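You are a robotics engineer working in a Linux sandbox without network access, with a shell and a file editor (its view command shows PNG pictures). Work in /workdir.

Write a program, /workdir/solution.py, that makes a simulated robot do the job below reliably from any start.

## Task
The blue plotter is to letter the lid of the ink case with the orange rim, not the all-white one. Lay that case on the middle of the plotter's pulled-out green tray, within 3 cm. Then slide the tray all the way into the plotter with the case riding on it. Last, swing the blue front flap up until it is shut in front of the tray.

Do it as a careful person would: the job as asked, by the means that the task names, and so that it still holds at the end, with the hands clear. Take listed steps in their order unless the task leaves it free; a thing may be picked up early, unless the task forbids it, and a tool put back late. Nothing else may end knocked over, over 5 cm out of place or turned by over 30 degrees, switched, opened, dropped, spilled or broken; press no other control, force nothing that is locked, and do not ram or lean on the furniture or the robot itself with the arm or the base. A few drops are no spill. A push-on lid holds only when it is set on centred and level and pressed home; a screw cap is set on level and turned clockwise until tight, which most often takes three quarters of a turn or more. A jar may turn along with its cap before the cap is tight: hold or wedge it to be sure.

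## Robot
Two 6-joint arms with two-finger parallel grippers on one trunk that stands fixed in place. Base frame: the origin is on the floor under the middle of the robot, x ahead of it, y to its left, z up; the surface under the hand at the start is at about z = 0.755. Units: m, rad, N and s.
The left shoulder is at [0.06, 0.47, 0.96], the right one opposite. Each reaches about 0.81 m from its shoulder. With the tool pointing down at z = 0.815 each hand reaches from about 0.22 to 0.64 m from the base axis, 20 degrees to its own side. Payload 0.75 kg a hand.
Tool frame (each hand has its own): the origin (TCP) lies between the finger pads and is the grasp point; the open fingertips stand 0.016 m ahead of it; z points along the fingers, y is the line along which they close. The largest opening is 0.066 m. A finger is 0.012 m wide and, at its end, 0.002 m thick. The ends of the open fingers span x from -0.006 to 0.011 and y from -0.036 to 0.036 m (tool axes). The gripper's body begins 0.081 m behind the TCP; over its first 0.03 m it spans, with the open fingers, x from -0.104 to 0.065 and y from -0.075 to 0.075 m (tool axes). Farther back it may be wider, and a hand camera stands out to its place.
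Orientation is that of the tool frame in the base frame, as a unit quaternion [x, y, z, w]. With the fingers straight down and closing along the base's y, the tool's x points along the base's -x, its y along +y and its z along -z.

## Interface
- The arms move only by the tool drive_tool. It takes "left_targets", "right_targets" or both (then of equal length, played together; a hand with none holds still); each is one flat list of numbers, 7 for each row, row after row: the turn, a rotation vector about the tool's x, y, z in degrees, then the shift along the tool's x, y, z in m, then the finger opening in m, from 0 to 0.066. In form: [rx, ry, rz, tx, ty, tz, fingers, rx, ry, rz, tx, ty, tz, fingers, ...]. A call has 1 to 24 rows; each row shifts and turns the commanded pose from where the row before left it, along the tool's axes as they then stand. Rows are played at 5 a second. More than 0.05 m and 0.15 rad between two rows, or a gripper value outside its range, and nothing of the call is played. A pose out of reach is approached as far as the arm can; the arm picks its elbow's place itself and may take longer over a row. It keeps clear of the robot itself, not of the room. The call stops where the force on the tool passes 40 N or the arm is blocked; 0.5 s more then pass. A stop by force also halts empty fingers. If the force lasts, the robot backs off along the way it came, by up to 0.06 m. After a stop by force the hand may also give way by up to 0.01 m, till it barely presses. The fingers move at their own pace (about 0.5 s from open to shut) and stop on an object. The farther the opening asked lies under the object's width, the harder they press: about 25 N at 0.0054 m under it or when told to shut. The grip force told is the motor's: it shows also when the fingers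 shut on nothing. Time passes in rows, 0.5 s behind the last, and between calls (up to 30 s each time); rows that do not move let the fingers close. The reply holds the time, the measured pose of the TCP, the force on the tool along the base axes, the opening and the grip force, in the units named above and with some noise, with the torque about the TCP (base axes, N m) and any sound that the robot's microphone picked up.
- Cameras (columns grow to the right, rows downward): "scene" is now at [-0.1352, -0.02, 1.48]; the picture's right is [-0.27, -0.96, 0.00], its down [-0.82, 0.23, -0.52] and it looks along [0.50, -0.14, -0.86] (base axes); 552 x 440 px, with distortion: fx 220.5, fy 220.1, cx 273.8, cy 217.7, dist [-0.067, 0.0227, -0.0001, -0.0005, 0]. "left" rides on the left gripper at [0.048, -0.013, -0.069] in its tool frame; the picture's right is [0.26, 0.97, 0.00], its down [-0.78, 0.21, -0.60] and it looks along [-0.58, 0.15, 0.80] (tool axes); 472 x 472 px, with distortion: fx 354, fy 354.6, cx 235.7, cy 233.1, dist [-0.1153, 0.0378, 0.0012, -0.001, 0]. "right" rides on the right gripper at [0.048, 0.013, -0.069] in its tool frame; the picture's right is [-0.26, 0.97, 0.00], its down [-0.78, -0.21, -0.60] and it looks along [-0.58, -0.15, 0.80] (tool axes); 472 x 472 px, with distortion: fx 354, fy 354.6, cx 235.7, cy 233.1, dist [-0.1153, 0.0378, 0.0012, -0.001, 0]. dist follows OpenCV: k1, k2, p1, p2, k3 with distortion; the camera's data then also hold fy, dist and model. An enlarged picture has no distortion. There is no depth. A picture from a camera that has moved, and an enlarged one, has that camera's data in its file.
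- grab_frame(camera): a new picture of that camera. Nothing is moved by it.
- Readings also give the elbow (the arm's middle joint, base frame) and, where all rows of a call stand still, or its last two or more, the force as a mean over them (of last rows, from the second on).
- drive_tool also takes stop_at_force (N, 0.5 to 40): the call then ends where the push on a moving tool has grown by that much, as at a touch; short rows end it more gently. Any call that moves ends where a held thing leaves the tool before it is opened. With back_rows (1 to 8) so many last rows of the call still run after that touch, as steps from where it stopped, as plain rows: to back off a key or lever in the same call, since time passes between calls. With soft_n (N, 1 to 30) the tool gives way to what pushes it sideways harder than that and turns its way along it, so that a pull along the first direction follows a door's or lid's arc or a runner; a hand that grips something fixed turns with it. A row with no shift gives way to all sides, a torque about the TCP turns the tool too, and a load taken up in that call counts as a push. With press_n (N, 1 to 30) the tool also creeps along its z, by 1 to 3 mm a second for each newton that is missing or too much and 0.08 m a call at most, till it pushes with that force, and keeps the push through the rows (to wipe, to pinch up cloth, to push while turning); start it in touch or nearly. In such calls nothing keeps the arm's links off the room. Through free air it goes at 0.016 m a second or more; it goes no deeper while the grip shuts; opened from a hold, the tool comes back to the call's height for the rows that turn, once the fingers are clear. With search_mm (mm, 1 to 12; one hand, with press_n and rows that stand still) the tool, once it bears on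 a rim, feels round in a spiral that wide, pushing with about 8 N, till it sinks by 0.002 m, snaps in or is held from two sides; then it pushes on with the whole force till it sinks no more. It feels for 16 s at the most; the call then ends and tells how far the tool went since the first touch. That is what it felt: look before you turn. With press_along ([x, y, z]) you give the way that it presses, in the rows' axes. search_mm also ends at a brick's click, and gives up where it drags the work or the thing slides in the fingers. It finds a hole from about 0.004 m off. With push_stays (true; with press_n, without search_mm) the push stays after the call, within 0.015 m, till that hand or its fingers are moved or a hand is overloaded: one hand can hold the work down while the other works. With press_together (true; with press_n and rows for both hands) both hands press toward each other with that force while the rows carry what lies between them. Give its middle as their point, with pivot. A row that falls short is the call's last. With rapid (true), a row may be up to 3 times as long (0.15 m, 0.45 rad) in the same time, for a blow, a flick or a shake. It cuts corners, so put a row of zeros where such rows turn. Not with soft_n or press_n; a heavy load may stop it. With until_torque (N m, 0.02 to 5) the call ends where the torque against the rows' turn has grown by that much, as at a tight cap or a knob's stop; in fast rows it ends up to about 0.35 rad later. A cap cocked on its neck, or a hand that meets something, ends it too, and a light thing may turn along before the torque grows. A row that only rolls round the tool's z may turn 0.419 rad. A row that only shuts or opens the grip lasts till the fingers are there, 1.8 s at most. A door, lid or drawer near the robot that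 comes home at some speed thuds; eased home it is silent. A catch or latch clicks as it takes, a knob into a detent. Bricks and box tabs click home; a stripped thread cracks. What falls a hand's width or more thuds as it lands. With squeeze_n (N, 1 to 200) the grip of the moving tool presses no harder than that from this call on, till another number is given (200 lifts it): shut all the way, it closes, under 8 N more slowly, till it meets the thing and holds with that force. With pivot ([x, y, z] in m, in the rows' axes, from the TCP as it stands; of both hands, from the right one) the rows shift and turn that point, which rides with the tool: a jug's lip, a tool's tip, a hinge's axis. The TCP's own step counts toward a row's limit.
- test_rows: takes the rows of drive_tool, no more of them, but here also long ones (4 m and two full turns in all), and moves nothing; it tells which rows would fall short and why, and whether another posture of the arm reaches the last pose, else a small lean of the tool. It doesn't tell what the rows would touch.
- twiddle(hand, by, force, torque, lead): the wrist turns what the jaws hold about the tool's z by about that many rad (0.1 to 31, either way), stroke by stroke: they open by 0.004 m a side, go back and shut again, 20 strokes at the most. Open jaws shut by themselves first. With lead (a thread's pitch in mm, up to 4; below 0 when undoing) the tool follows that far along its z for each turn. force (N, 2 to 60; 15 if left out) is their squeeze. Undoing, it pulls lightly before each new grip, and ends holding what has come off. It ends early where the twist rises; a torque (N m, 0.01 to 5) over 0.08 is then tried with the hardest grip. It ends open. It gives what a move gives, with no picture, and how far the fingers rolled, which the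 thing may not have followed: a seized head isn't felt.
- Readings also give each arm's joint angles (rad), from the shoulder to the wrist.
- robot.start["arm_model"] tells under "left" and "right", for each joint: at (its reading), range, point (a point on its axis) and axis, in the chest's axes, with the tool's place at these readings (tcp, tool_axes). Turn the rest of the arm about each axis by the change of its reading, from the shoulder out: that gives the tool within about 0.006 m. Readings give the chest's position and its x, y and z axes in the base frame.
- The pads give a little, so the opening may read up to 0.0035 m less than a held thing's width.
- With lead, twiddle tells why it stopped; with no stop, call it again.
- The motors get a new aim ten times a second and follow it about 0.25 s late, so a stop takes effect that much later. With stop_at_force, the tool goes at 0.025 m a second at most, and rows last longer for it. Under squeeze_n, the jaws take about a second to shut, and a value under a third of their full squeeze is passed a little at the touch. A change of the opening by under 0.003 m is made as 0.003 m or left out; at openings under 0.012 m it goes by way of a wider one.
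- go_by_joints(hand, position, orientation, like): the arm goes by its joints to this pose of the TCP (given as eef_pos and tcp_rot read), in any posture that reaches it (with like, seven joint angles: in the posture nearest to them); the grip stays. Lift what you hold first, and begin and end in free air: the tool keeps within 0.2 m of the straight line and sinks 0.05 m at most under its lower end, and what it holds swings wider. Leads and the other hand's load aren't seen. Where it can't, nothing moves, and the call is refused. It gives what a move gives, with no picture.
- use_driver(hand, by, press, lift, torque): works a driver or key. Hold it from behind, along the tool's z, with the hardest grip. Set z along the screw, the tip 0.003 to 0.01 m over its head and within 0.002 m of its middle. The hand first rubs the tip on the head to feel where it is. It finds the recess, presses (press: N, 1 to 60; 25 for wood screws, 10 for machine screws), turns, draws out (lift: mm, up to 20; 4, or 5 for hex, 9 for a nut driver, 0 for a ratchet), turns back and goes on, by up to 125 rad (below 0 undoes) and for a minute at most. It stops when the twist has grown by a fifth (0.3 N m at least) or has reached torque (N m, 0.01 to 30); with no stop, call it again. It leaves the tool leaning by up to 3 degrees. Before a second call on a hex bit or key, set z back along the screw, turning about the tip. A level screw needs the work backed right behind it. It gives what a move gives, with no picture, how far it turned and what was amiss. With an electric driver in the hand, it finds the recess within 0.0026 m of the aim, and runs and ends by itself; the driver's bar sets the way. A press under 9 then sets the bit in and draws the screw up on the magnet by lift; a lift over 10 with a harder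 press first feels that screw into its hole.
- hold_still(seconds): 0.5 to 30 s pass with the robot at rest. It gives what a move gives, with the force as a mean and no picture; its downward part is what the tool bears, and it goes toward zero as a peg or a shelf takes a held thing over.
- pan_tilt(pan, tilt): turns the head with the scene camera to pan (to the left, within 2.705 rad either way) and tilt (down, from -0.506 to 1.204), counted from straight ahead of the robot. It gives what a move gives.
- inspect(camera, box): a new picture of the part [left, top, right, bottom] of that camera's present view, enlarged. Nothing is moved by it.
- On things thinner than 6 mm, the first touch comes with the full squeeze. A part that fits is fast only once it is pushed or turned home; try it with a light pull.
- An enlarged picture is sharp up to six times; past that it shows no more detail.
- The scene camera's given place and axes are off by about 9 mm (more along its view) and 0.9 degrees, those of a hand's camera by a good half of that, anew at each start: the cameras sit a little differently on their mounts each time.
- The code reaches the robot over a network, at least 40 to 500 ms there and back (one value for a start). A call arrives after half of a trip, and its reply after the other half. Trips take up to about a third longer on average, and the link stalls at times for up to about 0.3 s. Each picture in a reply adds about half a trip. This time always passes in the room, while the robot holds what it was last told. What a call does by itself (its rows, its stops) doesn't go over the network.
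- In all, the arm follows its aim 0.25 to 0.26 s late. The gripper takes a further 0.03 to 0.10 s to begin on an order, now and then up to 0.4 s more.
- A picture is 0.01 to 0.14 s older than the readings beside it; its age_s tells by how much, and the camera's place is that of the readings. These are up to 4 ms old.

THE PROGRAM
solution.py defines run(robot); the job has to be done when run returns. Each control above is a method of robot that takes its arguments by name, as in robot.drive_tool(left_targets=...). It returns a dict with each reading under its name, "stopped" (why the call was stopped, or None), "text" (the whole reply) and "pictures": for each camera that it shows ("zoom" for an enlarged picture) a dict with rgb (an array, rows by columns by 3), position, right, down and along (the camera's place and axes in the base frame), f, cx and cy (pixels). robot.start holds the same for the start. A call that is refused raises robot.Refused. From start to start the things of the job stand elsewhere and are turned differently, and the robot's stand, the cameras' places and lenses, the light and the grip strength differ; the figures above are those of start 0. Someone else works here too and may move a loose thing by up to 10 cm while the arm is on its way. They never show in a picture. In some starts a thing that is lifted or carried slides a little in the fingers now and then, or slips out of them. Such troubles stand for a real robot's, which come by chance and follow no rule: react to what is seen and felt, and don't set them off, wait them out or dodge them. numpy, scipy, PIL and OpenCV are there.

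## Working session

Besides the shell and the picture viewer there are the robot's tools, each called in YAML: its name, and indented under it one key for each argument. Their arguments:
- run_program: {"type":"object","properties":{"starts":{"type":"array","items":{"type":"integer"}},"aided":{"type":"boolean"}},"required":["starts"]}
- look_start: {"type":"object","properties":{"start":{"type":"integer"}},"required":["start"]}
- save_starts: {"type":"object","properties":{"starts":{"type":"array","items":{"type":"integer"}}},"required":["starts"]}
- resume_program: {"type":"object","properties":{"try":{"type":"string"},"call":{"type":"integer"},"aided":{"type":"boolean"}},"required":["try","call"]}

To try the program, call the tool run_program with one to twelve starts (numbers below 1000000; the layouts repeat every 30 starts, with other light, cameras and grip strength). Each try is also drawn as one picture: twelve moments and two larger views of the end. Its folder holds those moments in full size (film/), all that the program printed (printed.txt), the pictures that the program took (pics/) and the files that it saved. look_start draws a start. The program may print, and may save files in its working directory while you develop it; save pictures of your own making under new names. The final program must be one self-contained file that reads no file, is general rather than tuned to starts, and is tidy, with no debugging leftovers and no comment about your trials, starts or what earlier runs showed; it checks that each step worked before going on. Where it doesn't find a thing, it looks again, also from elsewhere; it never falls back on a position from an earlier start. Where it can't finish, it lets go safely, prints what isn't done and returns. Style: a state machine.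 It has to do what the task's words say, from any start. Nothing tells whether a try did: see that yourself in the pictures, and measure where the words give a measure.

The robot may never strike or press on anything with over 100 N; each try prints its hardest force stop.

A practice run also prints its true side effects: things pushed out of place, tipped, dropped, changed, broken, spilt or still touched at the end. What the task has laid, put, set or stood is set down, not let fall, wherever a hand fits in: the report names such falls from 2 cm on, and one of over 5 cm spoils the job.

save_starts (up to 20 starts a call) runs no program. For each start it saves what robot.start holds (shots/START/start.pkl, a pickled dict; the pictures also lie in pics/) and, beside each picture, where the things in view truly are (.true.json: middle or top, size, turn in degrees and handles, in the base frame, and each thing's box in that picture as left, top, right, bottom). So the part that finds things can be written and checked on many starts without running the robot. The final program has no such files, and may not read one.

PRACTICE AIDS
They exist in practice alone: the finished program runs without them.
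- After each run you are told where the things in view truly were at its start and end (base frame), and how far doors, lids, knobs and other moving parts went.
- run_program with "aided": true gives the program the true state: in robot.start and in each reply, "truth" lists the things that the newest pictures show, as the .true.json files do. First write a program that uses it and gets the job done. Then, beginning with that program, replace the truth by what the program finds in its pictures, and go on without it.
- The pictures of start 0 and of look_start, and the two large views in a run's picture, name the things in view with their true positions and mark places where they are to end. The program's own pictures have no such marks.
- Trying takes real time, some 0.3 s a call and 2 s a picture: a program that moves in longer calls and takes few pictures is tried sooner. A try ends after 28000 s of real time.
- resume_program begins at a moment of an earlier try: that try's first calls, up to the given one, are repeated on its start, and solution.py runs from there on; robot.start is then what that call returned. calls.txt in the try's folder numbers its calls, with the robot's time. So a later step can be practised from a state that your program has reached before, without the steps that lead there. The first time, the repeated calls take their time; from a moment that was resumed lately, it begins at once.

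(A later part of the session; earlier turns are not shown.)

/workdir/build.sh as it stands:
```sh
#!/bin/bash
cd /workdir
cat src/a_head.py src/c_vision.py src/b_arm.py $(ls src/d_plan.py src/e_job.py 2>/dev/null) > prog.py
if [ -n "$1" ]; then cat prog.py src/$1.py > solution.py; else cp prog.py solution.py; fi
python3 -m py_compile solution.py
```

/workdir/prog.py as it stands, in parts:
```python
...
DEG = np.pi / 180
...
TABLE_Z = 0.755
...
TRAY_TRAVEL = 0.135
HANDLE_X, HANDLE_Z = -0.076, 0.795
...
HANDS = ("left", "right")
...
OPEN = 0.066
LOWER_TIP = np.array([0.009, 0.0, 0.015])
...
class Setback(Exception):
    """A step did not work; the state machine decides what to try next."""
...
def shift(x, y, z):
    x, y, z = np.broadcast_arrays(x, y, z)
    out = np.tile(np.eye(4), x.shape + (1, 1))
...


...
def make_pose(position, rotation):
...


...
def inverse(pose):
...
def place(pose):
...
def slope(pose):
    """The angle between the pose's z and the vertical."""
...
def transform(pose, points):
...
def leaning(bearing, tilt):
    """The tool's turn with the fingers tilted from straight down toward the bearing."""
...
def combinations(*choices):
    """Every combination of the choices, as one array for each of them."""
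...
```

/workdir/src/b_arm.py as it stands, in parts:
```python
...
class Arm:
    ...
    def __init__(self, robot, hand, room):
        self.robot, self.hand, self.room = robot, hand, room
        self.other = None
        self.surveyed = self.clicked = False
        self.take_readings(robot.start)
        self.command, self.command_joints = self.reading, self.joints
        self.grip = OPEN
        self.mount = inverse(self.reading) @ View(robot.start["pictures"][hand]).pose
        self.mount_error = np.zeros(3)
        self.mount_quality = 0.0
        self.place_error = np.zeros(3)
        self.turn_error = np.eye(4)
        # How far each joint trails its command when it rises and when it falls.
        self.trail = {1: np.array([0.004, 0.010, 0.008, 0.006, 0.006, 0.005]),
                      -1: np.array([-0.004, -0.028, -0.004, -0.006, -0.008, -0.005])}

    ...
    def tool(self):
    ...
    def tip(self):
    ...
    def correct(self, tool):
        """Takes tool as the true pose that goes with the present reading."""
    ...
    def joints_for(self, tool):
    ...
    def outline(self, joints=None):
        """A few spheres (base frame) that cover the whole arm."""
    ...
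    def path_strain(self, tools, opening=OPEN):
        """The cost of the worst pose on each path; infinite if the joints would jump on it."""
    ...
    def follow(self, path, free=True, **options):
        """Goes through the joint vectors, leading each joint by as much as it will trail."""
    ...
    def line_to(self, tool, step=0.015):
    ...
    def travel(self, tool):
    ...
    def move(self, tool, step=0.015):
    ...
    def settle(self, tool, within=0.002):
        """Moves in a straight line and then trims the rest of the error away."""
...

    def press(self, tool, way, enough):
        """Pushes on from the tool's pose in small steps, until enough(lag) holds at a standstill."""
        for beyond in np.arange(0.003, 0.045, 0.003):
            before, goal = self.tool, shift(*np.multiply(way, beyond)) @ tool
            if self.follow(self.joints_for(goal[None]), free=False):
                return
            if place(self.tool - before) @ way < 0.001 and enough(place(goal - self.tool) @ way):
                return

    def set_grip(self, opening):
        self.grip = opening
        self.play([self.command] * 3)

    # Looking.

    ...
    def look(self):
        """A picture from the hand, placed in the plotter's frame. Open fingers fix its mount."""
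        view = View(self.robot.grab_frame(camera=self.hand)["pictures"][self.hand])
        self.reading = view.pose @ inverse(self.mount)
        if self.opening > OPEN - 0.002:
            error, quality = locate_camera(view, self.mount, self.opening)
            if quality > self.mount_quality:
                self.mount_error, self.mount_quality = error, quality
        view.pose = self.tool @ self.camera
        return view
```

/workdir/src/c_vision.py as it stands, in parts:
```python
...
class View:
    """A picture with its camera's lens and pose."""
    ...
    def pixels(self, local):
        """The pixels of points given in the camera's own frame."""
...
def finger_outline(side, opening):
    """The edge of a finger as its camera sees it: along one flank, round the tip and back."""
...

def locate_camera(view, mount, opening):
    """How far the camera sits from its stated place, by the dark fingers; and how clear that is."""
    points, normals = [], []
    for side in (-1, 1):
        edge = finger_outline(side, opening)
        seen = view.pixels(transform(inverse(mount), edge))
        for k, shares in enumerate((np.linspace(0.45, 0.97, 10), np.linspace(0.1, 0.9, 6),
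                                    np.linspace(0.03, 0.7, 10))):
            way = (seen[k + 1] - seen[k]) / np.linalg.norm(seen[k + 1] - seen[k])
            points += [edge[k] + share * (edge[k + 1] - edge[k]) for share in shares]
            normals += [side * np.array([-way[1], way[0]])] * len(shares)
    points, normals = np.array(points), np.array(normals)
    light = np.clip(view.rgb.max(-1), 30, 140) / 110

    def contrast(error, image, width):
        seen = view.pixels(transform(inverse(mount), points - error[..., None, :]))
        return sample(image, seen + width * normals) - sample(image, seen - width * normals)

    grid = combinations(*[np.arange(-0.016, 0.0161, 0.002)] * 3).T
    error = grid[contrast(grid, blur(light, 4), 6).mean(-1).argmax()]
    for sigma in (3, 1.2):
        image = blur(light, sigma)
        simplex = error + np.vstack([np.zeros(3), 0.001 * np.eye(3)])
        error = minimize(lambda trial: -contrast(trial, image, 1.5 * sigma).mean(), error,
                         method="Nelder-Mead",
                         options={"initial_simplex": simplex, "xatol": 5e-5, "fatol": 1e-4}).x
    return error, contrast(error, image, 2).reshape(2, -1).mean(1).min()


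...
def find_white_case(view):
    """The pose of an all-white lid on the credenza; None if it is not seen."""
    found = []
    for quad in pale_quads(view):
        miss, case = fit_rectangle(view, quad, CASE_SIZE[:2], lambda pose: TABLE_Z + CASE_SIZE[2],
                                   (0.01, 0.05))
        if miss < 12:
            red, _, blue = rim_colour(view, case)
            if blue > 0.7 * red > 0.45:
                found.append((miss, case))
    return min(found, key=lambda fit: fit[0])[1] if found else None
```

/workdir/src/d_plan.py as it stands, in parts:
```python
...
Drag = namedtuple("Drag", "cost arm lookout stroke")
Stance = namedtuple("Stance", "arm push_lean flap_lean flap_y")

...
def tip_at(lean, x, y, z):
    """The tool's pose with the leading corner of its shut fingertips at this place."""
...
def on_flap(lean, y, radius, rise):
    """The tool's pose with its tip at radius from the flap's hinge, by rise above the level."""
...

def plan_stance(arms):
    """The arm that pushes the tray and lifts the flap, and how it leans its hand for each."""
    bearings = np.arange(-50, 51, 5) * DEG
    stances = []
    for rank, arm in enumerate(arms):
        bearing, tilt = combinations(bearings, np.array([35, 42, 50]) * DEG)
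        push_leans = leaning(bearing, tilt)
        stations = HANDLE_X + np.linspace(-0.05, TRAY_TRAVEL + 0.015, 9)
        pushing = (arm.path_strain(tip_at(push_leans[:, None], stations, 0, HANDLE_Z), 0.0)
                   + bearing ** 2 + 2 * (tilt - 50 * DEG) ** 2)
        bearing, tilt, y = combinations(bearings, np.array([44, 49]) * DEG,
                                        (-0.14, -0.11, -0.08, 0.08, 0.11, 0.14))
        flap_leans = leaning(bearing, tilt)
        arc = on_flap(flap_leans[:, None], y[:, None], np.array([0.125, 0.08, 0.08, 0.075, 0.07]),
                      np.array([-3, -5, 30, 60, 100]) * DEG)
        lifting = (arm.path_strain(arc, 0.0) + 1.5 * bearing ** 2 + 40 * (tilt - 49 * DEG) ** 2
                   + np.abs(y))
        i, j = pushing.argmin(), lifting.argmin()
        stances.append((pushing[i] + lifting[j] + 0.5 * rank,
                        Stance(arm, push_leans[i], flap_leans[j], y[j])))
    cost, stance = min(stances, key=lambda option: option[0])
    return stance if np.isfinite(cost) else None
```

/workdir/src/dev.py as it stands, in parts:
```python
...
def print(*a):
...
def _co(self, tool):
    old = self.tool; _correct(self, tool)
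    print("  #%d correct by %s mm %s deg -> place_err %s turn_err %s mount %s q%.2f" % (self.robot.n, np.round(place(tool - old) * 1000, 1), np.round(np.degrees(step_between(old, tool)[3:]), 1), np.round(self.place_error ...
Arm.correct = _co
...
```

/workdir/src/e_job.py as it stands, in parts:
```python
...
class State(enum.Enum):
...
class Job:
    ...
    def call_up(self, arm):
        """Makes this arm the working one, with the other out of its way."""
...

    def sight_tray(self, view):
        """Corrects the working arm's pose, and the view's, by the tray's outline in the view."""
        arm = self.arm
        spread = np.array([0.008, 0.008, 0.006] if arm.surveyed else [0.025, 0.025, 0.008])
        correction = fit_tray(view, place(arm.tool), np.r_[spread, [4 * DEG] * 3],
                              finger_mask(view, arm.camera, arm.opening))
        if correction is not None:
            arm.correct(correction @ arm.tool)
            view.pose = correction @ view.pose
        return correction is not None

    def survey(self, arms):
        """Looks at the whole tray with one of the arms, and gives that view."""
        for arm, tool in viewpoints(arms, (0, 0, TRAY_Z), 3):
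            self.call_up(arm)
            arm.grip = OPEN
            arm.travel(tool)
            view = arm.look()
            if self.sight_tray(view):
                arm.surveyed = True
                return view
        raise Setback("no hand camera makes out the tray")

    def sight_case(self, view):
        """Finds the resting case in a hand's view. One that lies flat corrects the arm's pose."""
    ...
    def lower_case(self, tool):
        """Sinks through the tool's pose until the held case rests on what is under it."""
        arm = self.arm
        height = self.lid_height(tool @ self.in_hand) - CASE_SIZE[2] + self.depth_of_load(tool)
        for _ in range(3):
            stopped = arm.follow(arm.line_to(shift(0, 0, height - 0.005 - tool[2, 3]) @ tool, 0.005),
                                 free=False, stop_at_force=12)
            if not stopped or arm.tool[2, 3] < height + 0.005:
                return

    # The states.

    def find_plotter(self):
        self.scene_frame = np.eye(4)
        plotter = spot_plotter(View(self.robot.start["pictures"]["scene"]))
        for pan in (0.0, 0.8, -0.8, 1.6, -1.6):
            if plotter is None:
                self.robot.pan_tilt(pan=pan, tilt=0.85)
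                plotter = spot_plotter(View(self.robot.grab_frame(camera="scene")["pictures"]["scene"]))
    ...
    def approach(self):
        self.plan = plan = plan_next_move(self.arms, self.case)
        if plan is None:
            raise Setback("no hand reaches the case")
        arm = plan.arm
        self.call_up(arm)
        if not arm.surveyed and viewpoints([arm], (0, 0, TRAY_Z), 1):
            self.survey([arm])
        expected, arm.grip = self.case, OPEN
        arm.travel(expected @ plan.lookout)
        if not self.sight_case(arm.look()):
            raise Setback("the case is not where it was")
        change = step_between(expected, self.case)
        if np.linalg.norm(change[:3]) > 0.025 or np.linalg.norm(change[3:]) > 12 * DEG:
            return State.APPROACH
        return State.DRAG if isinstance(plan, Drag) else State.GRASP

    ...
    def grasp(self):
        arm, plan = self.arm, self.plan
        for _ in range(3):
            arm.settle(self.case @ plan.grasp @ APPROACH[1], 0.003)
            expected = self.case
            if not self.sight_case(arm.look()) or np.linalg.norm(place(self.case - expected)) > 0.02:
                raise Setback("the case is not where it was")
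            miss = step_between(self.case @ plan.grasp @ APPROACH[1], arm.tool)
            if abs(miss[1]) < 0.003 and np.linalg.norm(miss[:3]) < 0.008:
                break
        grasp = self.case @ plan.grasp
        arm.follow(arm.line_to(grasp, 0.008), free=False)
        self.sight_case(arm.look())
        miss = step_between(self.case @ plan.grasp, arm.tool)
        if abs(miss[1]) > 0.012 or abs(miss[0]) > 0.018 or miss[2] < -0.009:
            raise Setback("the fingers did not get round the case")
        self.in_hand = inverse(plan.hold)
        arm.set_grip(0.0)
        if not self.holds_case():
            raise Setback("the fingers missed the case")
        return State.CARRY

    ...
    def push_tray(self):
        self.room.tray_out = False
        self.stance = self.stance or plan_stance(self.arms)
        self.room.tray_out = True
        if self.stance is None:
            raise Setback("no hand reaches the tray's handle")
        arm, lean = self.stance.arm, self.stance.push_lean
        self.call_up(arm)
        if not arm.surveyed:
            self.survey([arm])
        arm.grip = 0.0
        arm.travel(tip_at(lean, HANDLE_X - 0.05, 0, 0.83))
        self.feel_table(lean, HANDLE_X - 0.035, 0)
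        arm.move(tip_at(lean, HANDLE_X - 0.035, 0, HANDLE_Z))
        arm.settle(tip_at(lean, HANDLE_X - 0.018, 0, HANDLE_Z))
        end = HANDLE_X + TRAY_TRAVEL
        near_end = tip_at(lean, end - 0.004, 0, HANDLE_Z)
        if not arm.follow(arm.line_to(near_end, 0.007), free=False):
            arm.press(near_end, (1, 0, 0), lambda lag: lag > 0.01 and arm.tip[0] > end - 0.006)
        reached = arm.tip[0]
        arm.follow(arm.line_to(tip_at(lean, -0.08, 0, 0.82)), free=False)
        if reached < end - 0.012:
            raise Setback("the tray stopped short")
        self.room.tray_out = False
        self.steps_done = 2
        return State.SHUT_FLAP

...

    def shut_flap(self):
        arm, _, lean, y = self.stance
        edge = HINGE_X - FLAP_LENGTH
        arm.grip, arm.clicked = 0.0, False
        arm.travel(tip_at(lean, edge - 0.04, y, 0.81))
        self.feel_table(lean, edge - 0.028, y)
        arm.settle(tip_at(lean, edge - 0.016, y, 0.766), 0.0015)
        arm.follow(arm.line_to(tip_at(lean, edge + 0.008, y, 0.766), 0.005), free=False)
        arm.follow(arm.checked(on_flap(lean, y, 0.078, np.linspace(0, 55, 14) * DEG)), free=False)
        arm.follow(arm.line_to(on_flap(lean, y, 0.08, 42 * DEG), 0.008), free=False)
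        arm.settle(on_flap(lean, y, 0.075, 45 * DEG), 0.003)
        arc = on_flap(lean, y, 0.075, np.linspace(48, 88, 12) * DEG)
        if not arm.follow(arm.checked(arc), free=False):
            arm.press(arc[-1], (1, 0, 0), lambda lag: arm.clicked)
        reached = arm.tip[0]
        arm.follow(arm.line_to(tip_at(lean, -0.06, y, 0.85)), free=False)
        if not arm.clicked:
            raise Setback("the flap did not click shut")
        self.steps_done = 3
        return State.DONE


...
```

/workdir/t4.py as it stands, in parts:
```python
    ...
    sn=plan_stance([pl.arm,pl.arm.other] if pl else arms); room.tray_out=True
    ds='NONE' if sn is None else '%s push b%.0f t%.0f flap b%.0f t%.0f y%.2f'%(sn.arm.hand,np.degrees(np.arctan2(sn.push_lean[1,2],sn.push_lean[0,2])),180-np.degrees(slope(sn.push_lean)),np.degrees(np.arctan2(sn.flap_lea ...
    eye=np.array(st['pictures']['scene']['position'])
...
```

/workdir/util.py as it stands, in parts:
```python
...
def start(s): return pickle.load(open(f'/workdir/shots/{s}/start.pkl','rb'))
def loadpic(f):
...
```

View /workdir/v/m.png

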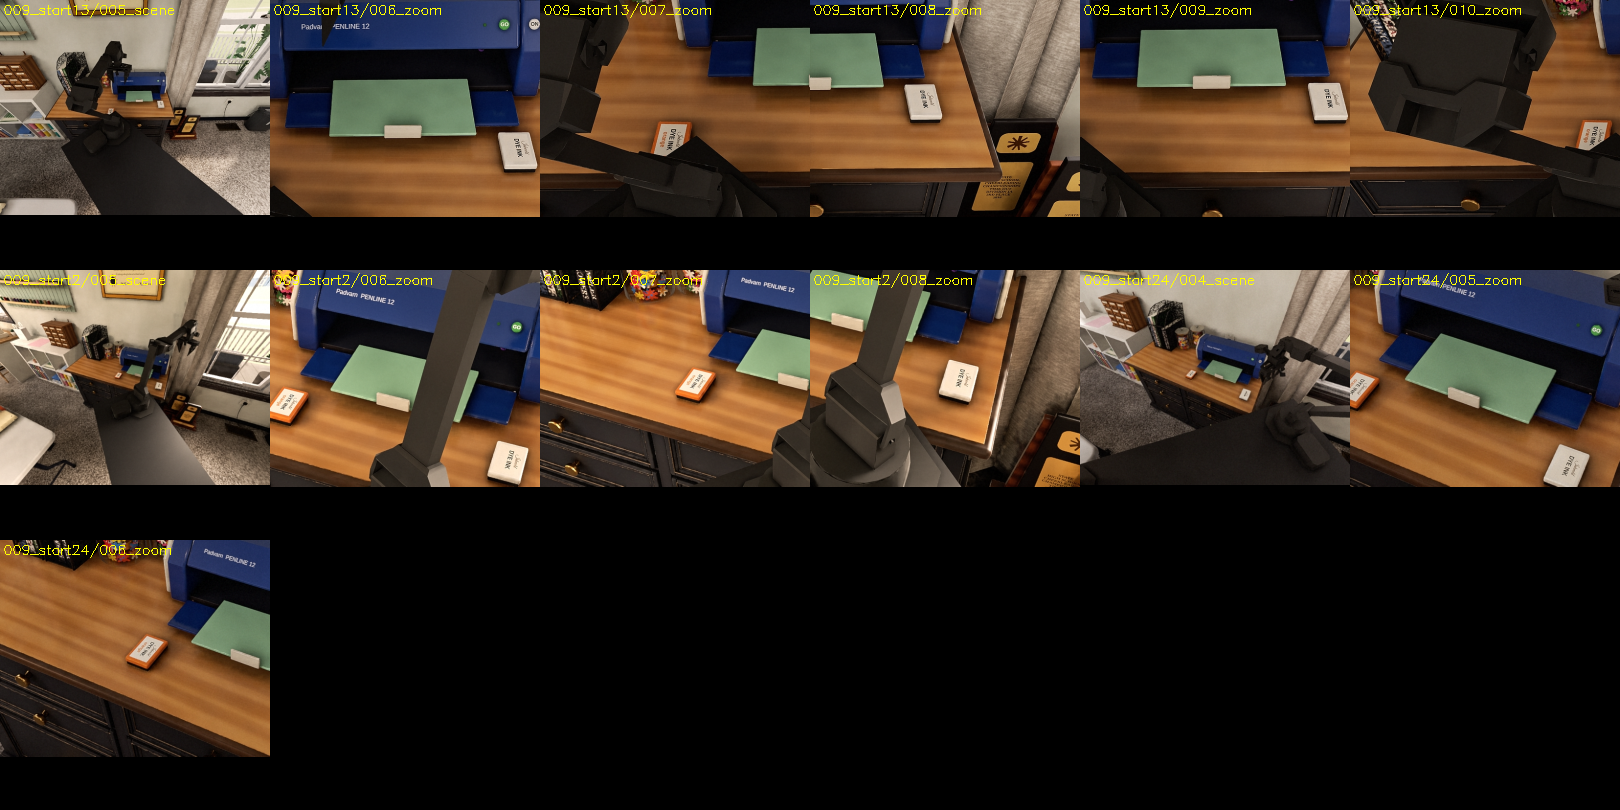

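```bash
cd /workdir && python3 - <<'EOF'
p='src/c_vision.py'; s=open(p).read()
s=s.replace('''def locate_camera(view, mount, opening):
    """How far the camera sits from its stated place, by the dark fingers; and how clear that is."""
''','''def locate_camera(views, mount):
    """How far a hand's camera sits from its stated place, by the open fingers' dark outline."""
    view = views[0]
''')
s=s.replace("        edge = finger_outline(side, opening)\n        seen = view.pixels(transform(inverse(mount), edge))","        edge = finger_outline(side, OPEN)\n        seen = view.pixels(transform(inverse(mount), edge))")
s=s.replace("    light = np.clip(view.rgb.max(-1), 30, 140) / 110\n","    light = np.mean([np.clip(each.rgb.max(-1), 30, 140) for each in views], 0) / 110\n")
s=s.replace("    return error, contrast(error, image, 2).reshape(2, -1).mean(1).min()\n","    return error\n")
s=s.replace("        if miss < 12:\n","        if miss < 10 and slope(case) < 10 * DEG:\n")
open(p,'w').write(s)
p='src/b_arm.py'; s=open(p).read()
s=s.replace('''        self.mount = inverse(self.reading) @ View(robot.start["pictures"][hand]).pose
        self.mount_error = np.zeros(3)
        self.mount_quality = 0.0
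''','''        self.finger_views = [View(robot.start["pictures"][hand])]
        self.mount = inverse(self.reading) @ self.finger_views[0].pose
        self.mount_error = np.zeros(3)
''')
s=s.replace('''        if self.opening > OPEN - 0.002:
            error, quality = locate_camera(view, self.mount, self.opening)
            if quality > self.mount_quality:
                self.mount_error, self.mount_quality = error, quality
''','''        if self.opening > OPEN - 0.001 and len(self.finger_views) < 5 and self.tool[2, 3] > 0.83:
            self.finger_views.append(view)
            self.mount_error = locate_camera(self.finger_views, self.mount)
''')
open(p,'w').write(s)
p='src/dev.py'; s=open(p).read()
s=s.replace(" q%.2f\" %"," n%d\" %").replace("self.mount_quality","len(self.finger_views)")
open(p,'w').write(s)
EOF
./build.sh dev; cat > t7.py <<'EOF'
from util import *
import glob,sys
for r in sys.argv[1:]:
  s=int(r.split('start')[1])
  for h in HANDS:
    fs=sorted(glob.glob(f'runs/{r}/pics/*_{h}.png'))
    if len(fs)<3: continue
    st=start(s%30); R=make_pose(st[h+'_eef_pos'],Rotation.from_quat(st[h+'_tcp_rot']).as_matrix())
    vs=[View(loadpic(f)) for f in fs[:4]]; mount=inverse(R)@vs[0].pose
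    print(r,h,'single',[np.round(locate_camera([v],mount)*1000,1).tolist() for v in vs[:3]],'acc',[np.round(locate_camera(vs[:k],mount)*1000,1).tolist() for k in (2,3)])
EOF
python3 t7.py 008_start0 009_start{2,5,13,24}
```

```text
008_start0 right single [[4.9, 6.1, 2.9], [4.8, 6.2, 3.0], [4.8, 6.1, 2.9]] acc [[4.8, 6.1, 3.0], [4.8, 6.1, 2.9]]
009_start2 left single [[-1.1, 4.0, 3.0], [-1.2, 4.1, 2.2], [-1.0, 3.9, 2.2]] acc [[-1.0, 4.1, 2.4], [-1.0, 4.0, 2.4]]
009_start5 left single [[14.6, -12.6, -6.3], [11.2, 0.3, -9.0], [11.2, 0.4, -8.9]] acc [[11.2, 0.4, -9.1], [11.2, 0.4, -9.0]]
009_start5 right single [[2.4, -2.3, 2.0], [2.4, -2.3, 1.9], [2.4, -2.3, 2.2]] acc [[2.4, -2.3, 2.0], [2.4, -2.3, 2.1]]
009_start13 left single [[-5.9, 0.8, 9.5], [-6.0, 0.8, 9.4], [-5.1, 1.4, 6.9]] acc [[-5.9, 0.8, 9.4], [-6.0, 0.8, 9.4]]
009_start24 right single [[0.1, -1.2, 10.5], [5.2, -3.7, 0.6], [-0.0, -1.1, 10.7]] acc [[0.0, -1.2, 10.5], [0.0, -1.2, 10.5]]
```

```bash
cd /workdir && python3 - <<'EOF'
p='src/b_arm.py'; s=open(p).read()
old=s[s.index('    def press(self'):s.index('    def set_grip')]
new='''    def press(self, tool, way, enough):
        """Pushes on from the tool's pose in small steps until the hand stands and enough(lag) holds.

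        The lag is by how much the hand has fallen behind; each millimetre is some 2 N of push.
        """
        start = self.tool
        for beyond in np.arange(0.003, 0.04, 0.003):
            before = self.tool
            if self.follow(self.joints_for(shift(*np.multiply(way, beyond)) @ tool[None]), free=False):
                return
            if place(self.tool - before) @ way < 0.001 and enough(beyond - place(self.tool - start) @ way):
                return

'''
s=s.replace(old,new)
open(p,'w').write(s)

p='src/d_plan.py'; s=open(p).read()
s=s.replace('"arm push_lean flap_lean flap_y"','"arm push_leans flap_lean flap_y"')
old=s[s.index('def plan_stance'):]
new='''def plan_stance(arms):
    """The arm that pushes the tray and lifts the flap, and how it leans its hand for each."""
    bearings = np.arange(-50, 51, 5) * DEG
    stances = []
    for rank, arm in enumerate(arms):
        bearing, swing, tilt = combinations(bearings, np.array([-12, 0, 12]) * DEG,
                                            np.array([35, 42, 49, 54]) * DEG)
        shares = np.linspace(0, 1, 7)
        push_leans = leaning(bearing[:, None] + swing[:, None] * shares, tilt[:, None])
        stations = HANDLE_X - 0.03 + (TRAY_TRAVEL + 0.03) * shares
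        pushing = (arm.path_strain(tip_at(push_leans, stations, 0, HANDLE_Z), 0.0)
                   + bearing ** 2 + 4 * swing ** 2 + 2 * (tilt - 49 * DEG) ** 2)
        bearing, tilt, y = combinations(bearings, np.array([44, 49]) * DEG,
                                        (-0.14, -0.11, -0.08, 0.08, 0.11, 0.14))
        flap_leans = leaning(bearing, tilt)
        arc = on_flap(flap_leans[:, None], y[:, None], np.array([0.125, 0.08, 0.08, 0.075, 0.075]),
                      np.array([-3, -5, 30, 60, 93]) * DEG)
        lifting = (arm.path_strain(arc, 0.0) + 1.5 * bearing ** 2 + 40 * (tilt - 49 * DEG) ** 2
                   + np.abs(y))
        i, j = pushing.argmin(), lifting.argmin()
        stances.append((pushing[i] + lifting[j] + 0.5 * rank,
                        Stance(arm, push_leans[i, [0, -1]], flap_leans[j], y[j])))
    cost, stance = min(stances, key=lambda option: option[0])
    return stance if np.isfinite(cost) else None
'''
s=s.replace(old,new)
open(p,'w').write(s)

p='src/e_job.py'; s=open(p).read()
old=s[s.index('        for _ in range(3):\n            stopped = arm.follow(arm.line_to(shift(0, 0, height'):s.index('    # The states.')]
new='''        near = shift(0, 0, height + 0.004 - tool[2, 3]) @ tool
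        if not arm.follow(arm.line_to(near, 0.005), free=False):
            arm.press(near, (0, 0, -1), lambda lag: lag > 0.0025)

'''
s=s.replace(old,new)
old=s[s.index('        arm, lean = self.stance.arm'):s.index('    def shut_flap')]
new='''        arm, (first, last) = self.stance[:2]
        self.call_up(arm)
        if not arm.surveyed:
            self.survey([arm])
        arm.grip = 0.0
        arm.travel(tip_at(first, HANDLE_X - 0.045, 0, 0.83))
        self.feel_table(leaning(np.arctan2(first[1, 2], first[0, 2]), 42 * DEG), HANDLE_X - 0.03, 0)
        arm.move(tip_at(first, HANDLE_X - 0.03, 0, HANDLE_Z))
        arm.settle(tip_at(first, HANDLE_X - 0.018, 0, HANDLE_Z))
        end = HANDLE_X + TRAY_TRAVEL
        near_end = tip_at(last, end - 0.006, 0, HANDLE_Z)
        if not arm.follow(arm.line_to(near_end, 0.007), free=False):
            arm.press(near_end, (1, 0, 0), lambda lag: lag > 0.007 and arm.tip[0] > end - 0.012)
        short = end - arm.tip[0]
        arm.follow(arm.line_to(tip_at(last, -0.07, 0, 0.83)), free=False)
        arm.set_grip(OPEN)
        arm.look()
        if abs(short) > 0.014:
            raise Setback("the tray did not come to its end stop")
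        arm.correct(shift(short, 0, 0) @ arm.tool)
        self.room.tray_out = False
        self.steps_done = 2
        return State.SHUT_FLAP

    def feel_table(self, lean, x, y):
        """Touches the table with the shut fingertips to learn their true height."""
        arm = self.arm
        touch = shift(x, y, TABLE_Z) @ lean @ shift(*-LOWER_TIP)
        arm.move(shift(0, 0, 0.02) @ touch)
        arm.follow(arm.line_to(shift(0, 0, 0.006) @ touch, 0.006), free=False)
        arm.press(shift(0, 0, 0.006) @ touch, (0, 0, -1), lambda lag: lag > 0.0025)
        height = transform(arm.tool, [LOWER_TIP])[0, 2] - TABLE_Z
        if abs(height) > 0.014:
            raise Setback("the table is not where it should be")
        arm.correct(shift(0, 0, -height) @ arm.tool)

'''
s=s.replace(old,new)
s=s.replace('''            self.call_up(arm)
            arm.grip = OPEN
            arm.travel(tool)
            view = arm.look()
''','''            view = self.look_from(arm, tool)
''')
s=s.replace('''            self.call_up(arm)
            arm.grip = OPEN
            arm.travel(tool)
            if self.sight_case(arm.look()):
''','''            if self.sight_case(self.look_from(arm, tool)):
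''')
s=s.replace('''    def sight_tray(self, view):''','''    def look_from(self, arm, tool):
        self.call_up(arm)
        if len(arm.finger_views) < 2:
            arm.look()
        arm.grip = OPEN
        arm.travel(tool)
        return arm.look()

    def sight_tray(self, view):''')
s=s.replace('''        expected, arm.grip = self.case, OPEN
        arm.travel(expected @ plan.lookout)
        if not self.sight_case(arm.look()):''','''        expected = self.case
        if not self.sight_case(self.look_from(arm, expected @ plan.lookout)):''')
s=s.replace("        reached = arm.tip[0]\n        arm.follow(arm.line_to(tip_at(lean, -0.06, y, 0.85))","        arm.follow(arm.line_to(tip_at(lean, -0.06, y, 0.85))")
open(p,'w').write(s)
p='t4.py'; s=open(p).read()
s=s.replace("sn.push_lean[1,2],sn.push_lean[0,2]","sn.push_leans[0,1,2],sn.push_leans[0,0,2]").replace("slope(sn.push_lean)","slope(sn.push_leans[0])")
open(p,'w').write(s)
EOF
./build.sh dev; python3 t4.py 5 24
```

```text
5 0.7s left c3.08 tilt18 roll0 goal(-0.185 -0.065 -15) -> right c0.61 tilt25 roll0 goal(0.000 0.000 30) | right push b20 t49 flap b0 t49 y-0.08
24 1.1s right DRAG c4.24 tilt29 len 0.100 -> right c0.35 tilt18 roll0 goal(0.000 0.000 0) | right push b0 t49 flap b0 t49 y-0.08
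```

run_program:
  starts: [24,26,19]

```text
start 24: the program ran to its end; ended at 105 s after 81 calls; force stops 0; side effects: none; picture: runs/010_start24/film.png
truly, at the start (base frame, m): shut ink case middle [0.615, -0.106, 0.764], turned 135.0 degrees; pen plotter mat top [0.562, -0.329, 0.787], turned -135.0 degrees; pen plotter bed middle [0.56, -0.327, 0.784], slid to 0.135 (shut 0.0, open 0.135); pen plotter flap middle [0.564, -0.331, 0.774], turned to 90.0 degrees (shut 0.0, open 90.0); pen plotter power button middle [0.46, -0.541, 0.895], slid to -0.0 (shut 0.0, open 0.003); pen plotter start button middle [0.495, -0.505, 0.895], slid to -0.0 (shut 0.0, open 0.003); shut ink case middle [0.332, -0.389, 0.764], turned 135.0 degrees; pen plotter middle [0.658, -0.424, 0.839], turned -135.0 degrees; roller embosser middle [0.559, 0.912, 0.819], turned -135.0 degrees
truly, at the end (base frame, m): pen plotter bed middle [0.656, -0.422, 0.784], slid to 0.0 (shut 0.0, open 0.135); pen plotter flap middle [0.598, -0.365, 0.816], turned to -0.0 degrees (shut 0.0, open 90.0); shut ink case middle [0.332, -0.389, 0.764], turned 135.0 degrees; pen plotter power button middle [0.46, -0.541, 0.895], slid to -0.0 (shut 0.0, open 0.003); pen plotter start button middle [0.495, -0.505, 0.895], slid to -0.0 (shut 0.0, open 0.003)
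truly, parts that move: pen plotter bed slides from 0 (shut) to 135 (open) mm: 135 at the start, -0 to 135 on the way, 0 at the end; pen plotter flap turns from 0 (shut) to 90 (open) degrees: 90 at the start, -0 to 90 on the way, -0 at the end; pen plotter power button slides from 0 (shut) to 3 (open) mm: -0 at the start, -0 to -0 on the way, -0 at the end; pen plotter start button slides from 0 (shut) to 3 (open) mm: -0 at the start, -0 to -0 on the way, -0 at the end; pen plotter pen slides from 0 (shut) to 6 (open) mm: -0 at the start, -0 to -0 on the way, -0 at the end; credenza top right drawer slides from 0 (shut) to 315 (open) mm: 0 at the start, 0 to 0 on the way, 0 at the end; credenza middle right drawer slides from 0 (shut) to 315 (open) mm: 0 at the start, 0 to 0 on the way, 0 at the end; credenza top left drawer slides from 0 (shut) to 315 (open) mm: 0 at the start, 0 to 0 on the way, 0 at the end
Done.

start 26: the program ran to its end; ended at 289 s after 207 calls; force stops 0; side effects: none; picture: runs/010_start26/film.png
truly, at the start (base frame, m): shut ink case middle [0.607, 0.107, 0.764], turned 47.0 degrees; pen plotter mat top [0.562, -0.117, 0.787], turned -135.0 degrees; pen plotter bed middle [0.56, -0.115, 0.784], slid to 0.135 (shut 0.0, open 0.135); pen plotter flap middle [0.564, -0.119, 0.774], turned to 90.0 degrees (shut 0.0, open 90.0); pen plotter power button middle [0.46, -0.328, 0.895], slid to -0.0 (shut 0.0, open 0.003); pen plotter start button middle [0.495, -0.293, 0.895], slid to -0.0 (shut 0.0, open 0.003); pen plotter middle [0.658, -0.212, 0.839], turned -135.0 degrees; shut ink case middle [0.288, -0.104, 0.764], turned 135.0 degrees
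truly, at the end (base frame, m): shut ink case middle [0.659, -0.213, 0.796], turned -18.0 degrees; pen plotter mat top [0.658, -0.212, 0.787], turned -135.0 degrees; pen plotter bed middle [0.656, -0.21, 0.784], slid to 0.0 (shut 0.0, open 0.135); pen plotter flap middle [0.598, -0.153, 0.816], turned to -0.0 degrees (shut 0.0, open 90.0); pen plotter power button middle [0.46, -0.329, 0.895], slid to -0.0 (shut 0.0, open 0.003); pen plotter start button middle [0.495, -0.293, 0.895], slid to -0.0 (shut 0.0, open 0.003); shut ink case middle [0.288, -0.104, 0.764], turned 135.0 degrees
truly, parts that move: pen plotter bed slides from 0 (shut) to 135 (open) mm: 135 at the start, -0 to 135 on the way, 0 at the end; pen plotter flap turns from 0 (shut) to 90 (open) degrees: 90 at the start, -0 to 90 on the way, -0 at the end; pen plotter power button slides from 0 (shut) to 3 (open) mm: -0 at the start, -0 to -0 on the way, -0 at the end; pen plotter start button slides from 0 (shut) to 3 (open) mm: -0 at the start, -0 to -0 on the way, -0 at the end; credenza top right drawer slides from 0 (shut) to 315 (open) mm: 0 at the start, 0 to 0 on the way, 0 at the end; credenza top left drawer slides from 0 (shut) to 315 (open) mm: 0 at the start, 0 to 0 on the way, 0 at the end; credenza middle right drawer slides from 0 (shut) to 315 (open) mm: 0 at the start, 0 to 0 on the way, 0 at the end; pen plotter pen slides from 0 (shut) to 6 (open) mm: -0 at the start, -0 to -0 on the way, -0 at the end
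SHUT_FLAP: the flap did not click shut
SHUT_FLAP: the flap did not click shut
SHUT_FLAP: the flap did not click shut
SHUT_FLAP: the flap did not click shut
Done.

start 19: the program ran to its end; ended at 107 s after 70 calls; force stops 0; side effects: none; picture: runs/010_start19/film.png
truly, at the start (base frame, m): shut ink case middle [0.68, -0.325, 0.764], turned 90.0 degrees; pen plotter mat top [0.465, -0.53, 0.787], turned -180.0 degrees; pen plotter bed middle [0.465, -0.527, 0.784], slid to 0.135 (shut 0.0, open 0.135); pen plotter flap middle [0.465, -0.533, 0.774], turned to 90.0 degrees (shut 0.0, open 90.0); shut ink case middle [0.28, -0.325, 0.764], turned 90.0 degrees; pen plotter start button middle [0.293, -0.607, 0.895], slid to -0.0 (shut 0.0, open 0.003); pen plotter power button middle [0.243, -0.607, 0.895], slid to -0.0 (shut 0.0, open 0.003); pen plotter middle [0.465, -0.665, 0.839], turned -180.0 degrees
truly, at the end (base frame, m): shut ink case middle [0.465, -0.657, 0.796], turned -120.0 degrees; pen plotter bed middle [0.465, -0.662, 0.784], slid to 0.0 (shut 0.0, open 0.135); pen plotter flap middle [0.465, -0.581, 0.816], turned to -0.0 degrees (shut 0.0, open 90.0); pen plotter power button middle [0.243, -0.608, 0.895], slid to -0.0 (shut 0.0, open 0.003); pen plotter start button middle [0.293, -0.608, 0.895], slid to -0.0 (shut 0.0, open 0.003); shut ink case middle [0.28, -0.325, 0.764], turned 90.0 degrees; pen plotter middle [0.465, -0.665, 0.839], turned -180.0 degrees
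truly, parts that move: pen plotter bed slides from 0 (shut) to 135 (open) mm: 135 at the start, -0 to 135 on the way, 0 at the end; pen plotter flap turns from 0 (shut) to 90 (open) degrees: 90 at the start, -0 to 90 on the way, -0 at the end; pen plotter start button slides from 0 (shut) to 3 (open) mm: -0 at the start, -0 to -0 on the way, -0 at the end; pen plotter power button slides from 0 (shut) to 3 (open) mm: -0 at the start, -0 to -0 on the way, -0 at the end; credenza top right drawer slides from 0 (shut) to 315 (open) mm: 0 at the start, 0 to 0 on the way, 0 at the end; credenza top left drawer slides from 0 (shut) to 315 (open) mm: 0 at the start, 0 to 0 on the way, 0 at the end; credenza middle right drawer slides from 0 (shut) to 315 (open) mm: 0 at the start, 0 to 0 on the way, 0 at the end; credenza middle left drawer slides from 0 (shut) to 315 (open) mm: 0 at the start, 0 to 0 on the way, 0 at the end
Done.
```

```bash
cd /workdir && ls && cat lg.sh && cat build.sh
```

```text
__pycache__
an1.py
build.sh
devlib.py
e1.py
e2.py
fcal.py
fing.py
kin.py
lg.sh
matfit.py
mont.py
mount.pkl
pics
prog.py
runs
shots
solution.py
src
start0
summ.py
summ.txt
summ2.py
t1.py
t2.py
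t3.py
t4.py
t5.py
t6.py
t7.py
util.py
v
#!/bin/bash
# lg.sh run [pattern]: compact log
grep -v "^   truth" runs/$1/log.txt | sed 's/ q \[.*//; s/ open 0.0659//' | grep -E "${2:-.}" | cut -c1-${3:-170}
#!/bin/bash
cd /workdir
cat src/a_head.py src/c_vision.py src/b_arm.py $(ls src/d_plan.py src/e_job.py 2>/dev/null) > prog.py
if [ -n "$1" ]; then cat prog.py src/$1.py > solution.py; else cp prog.py solution.py; fi
python3 -m py_compile solution.py
```

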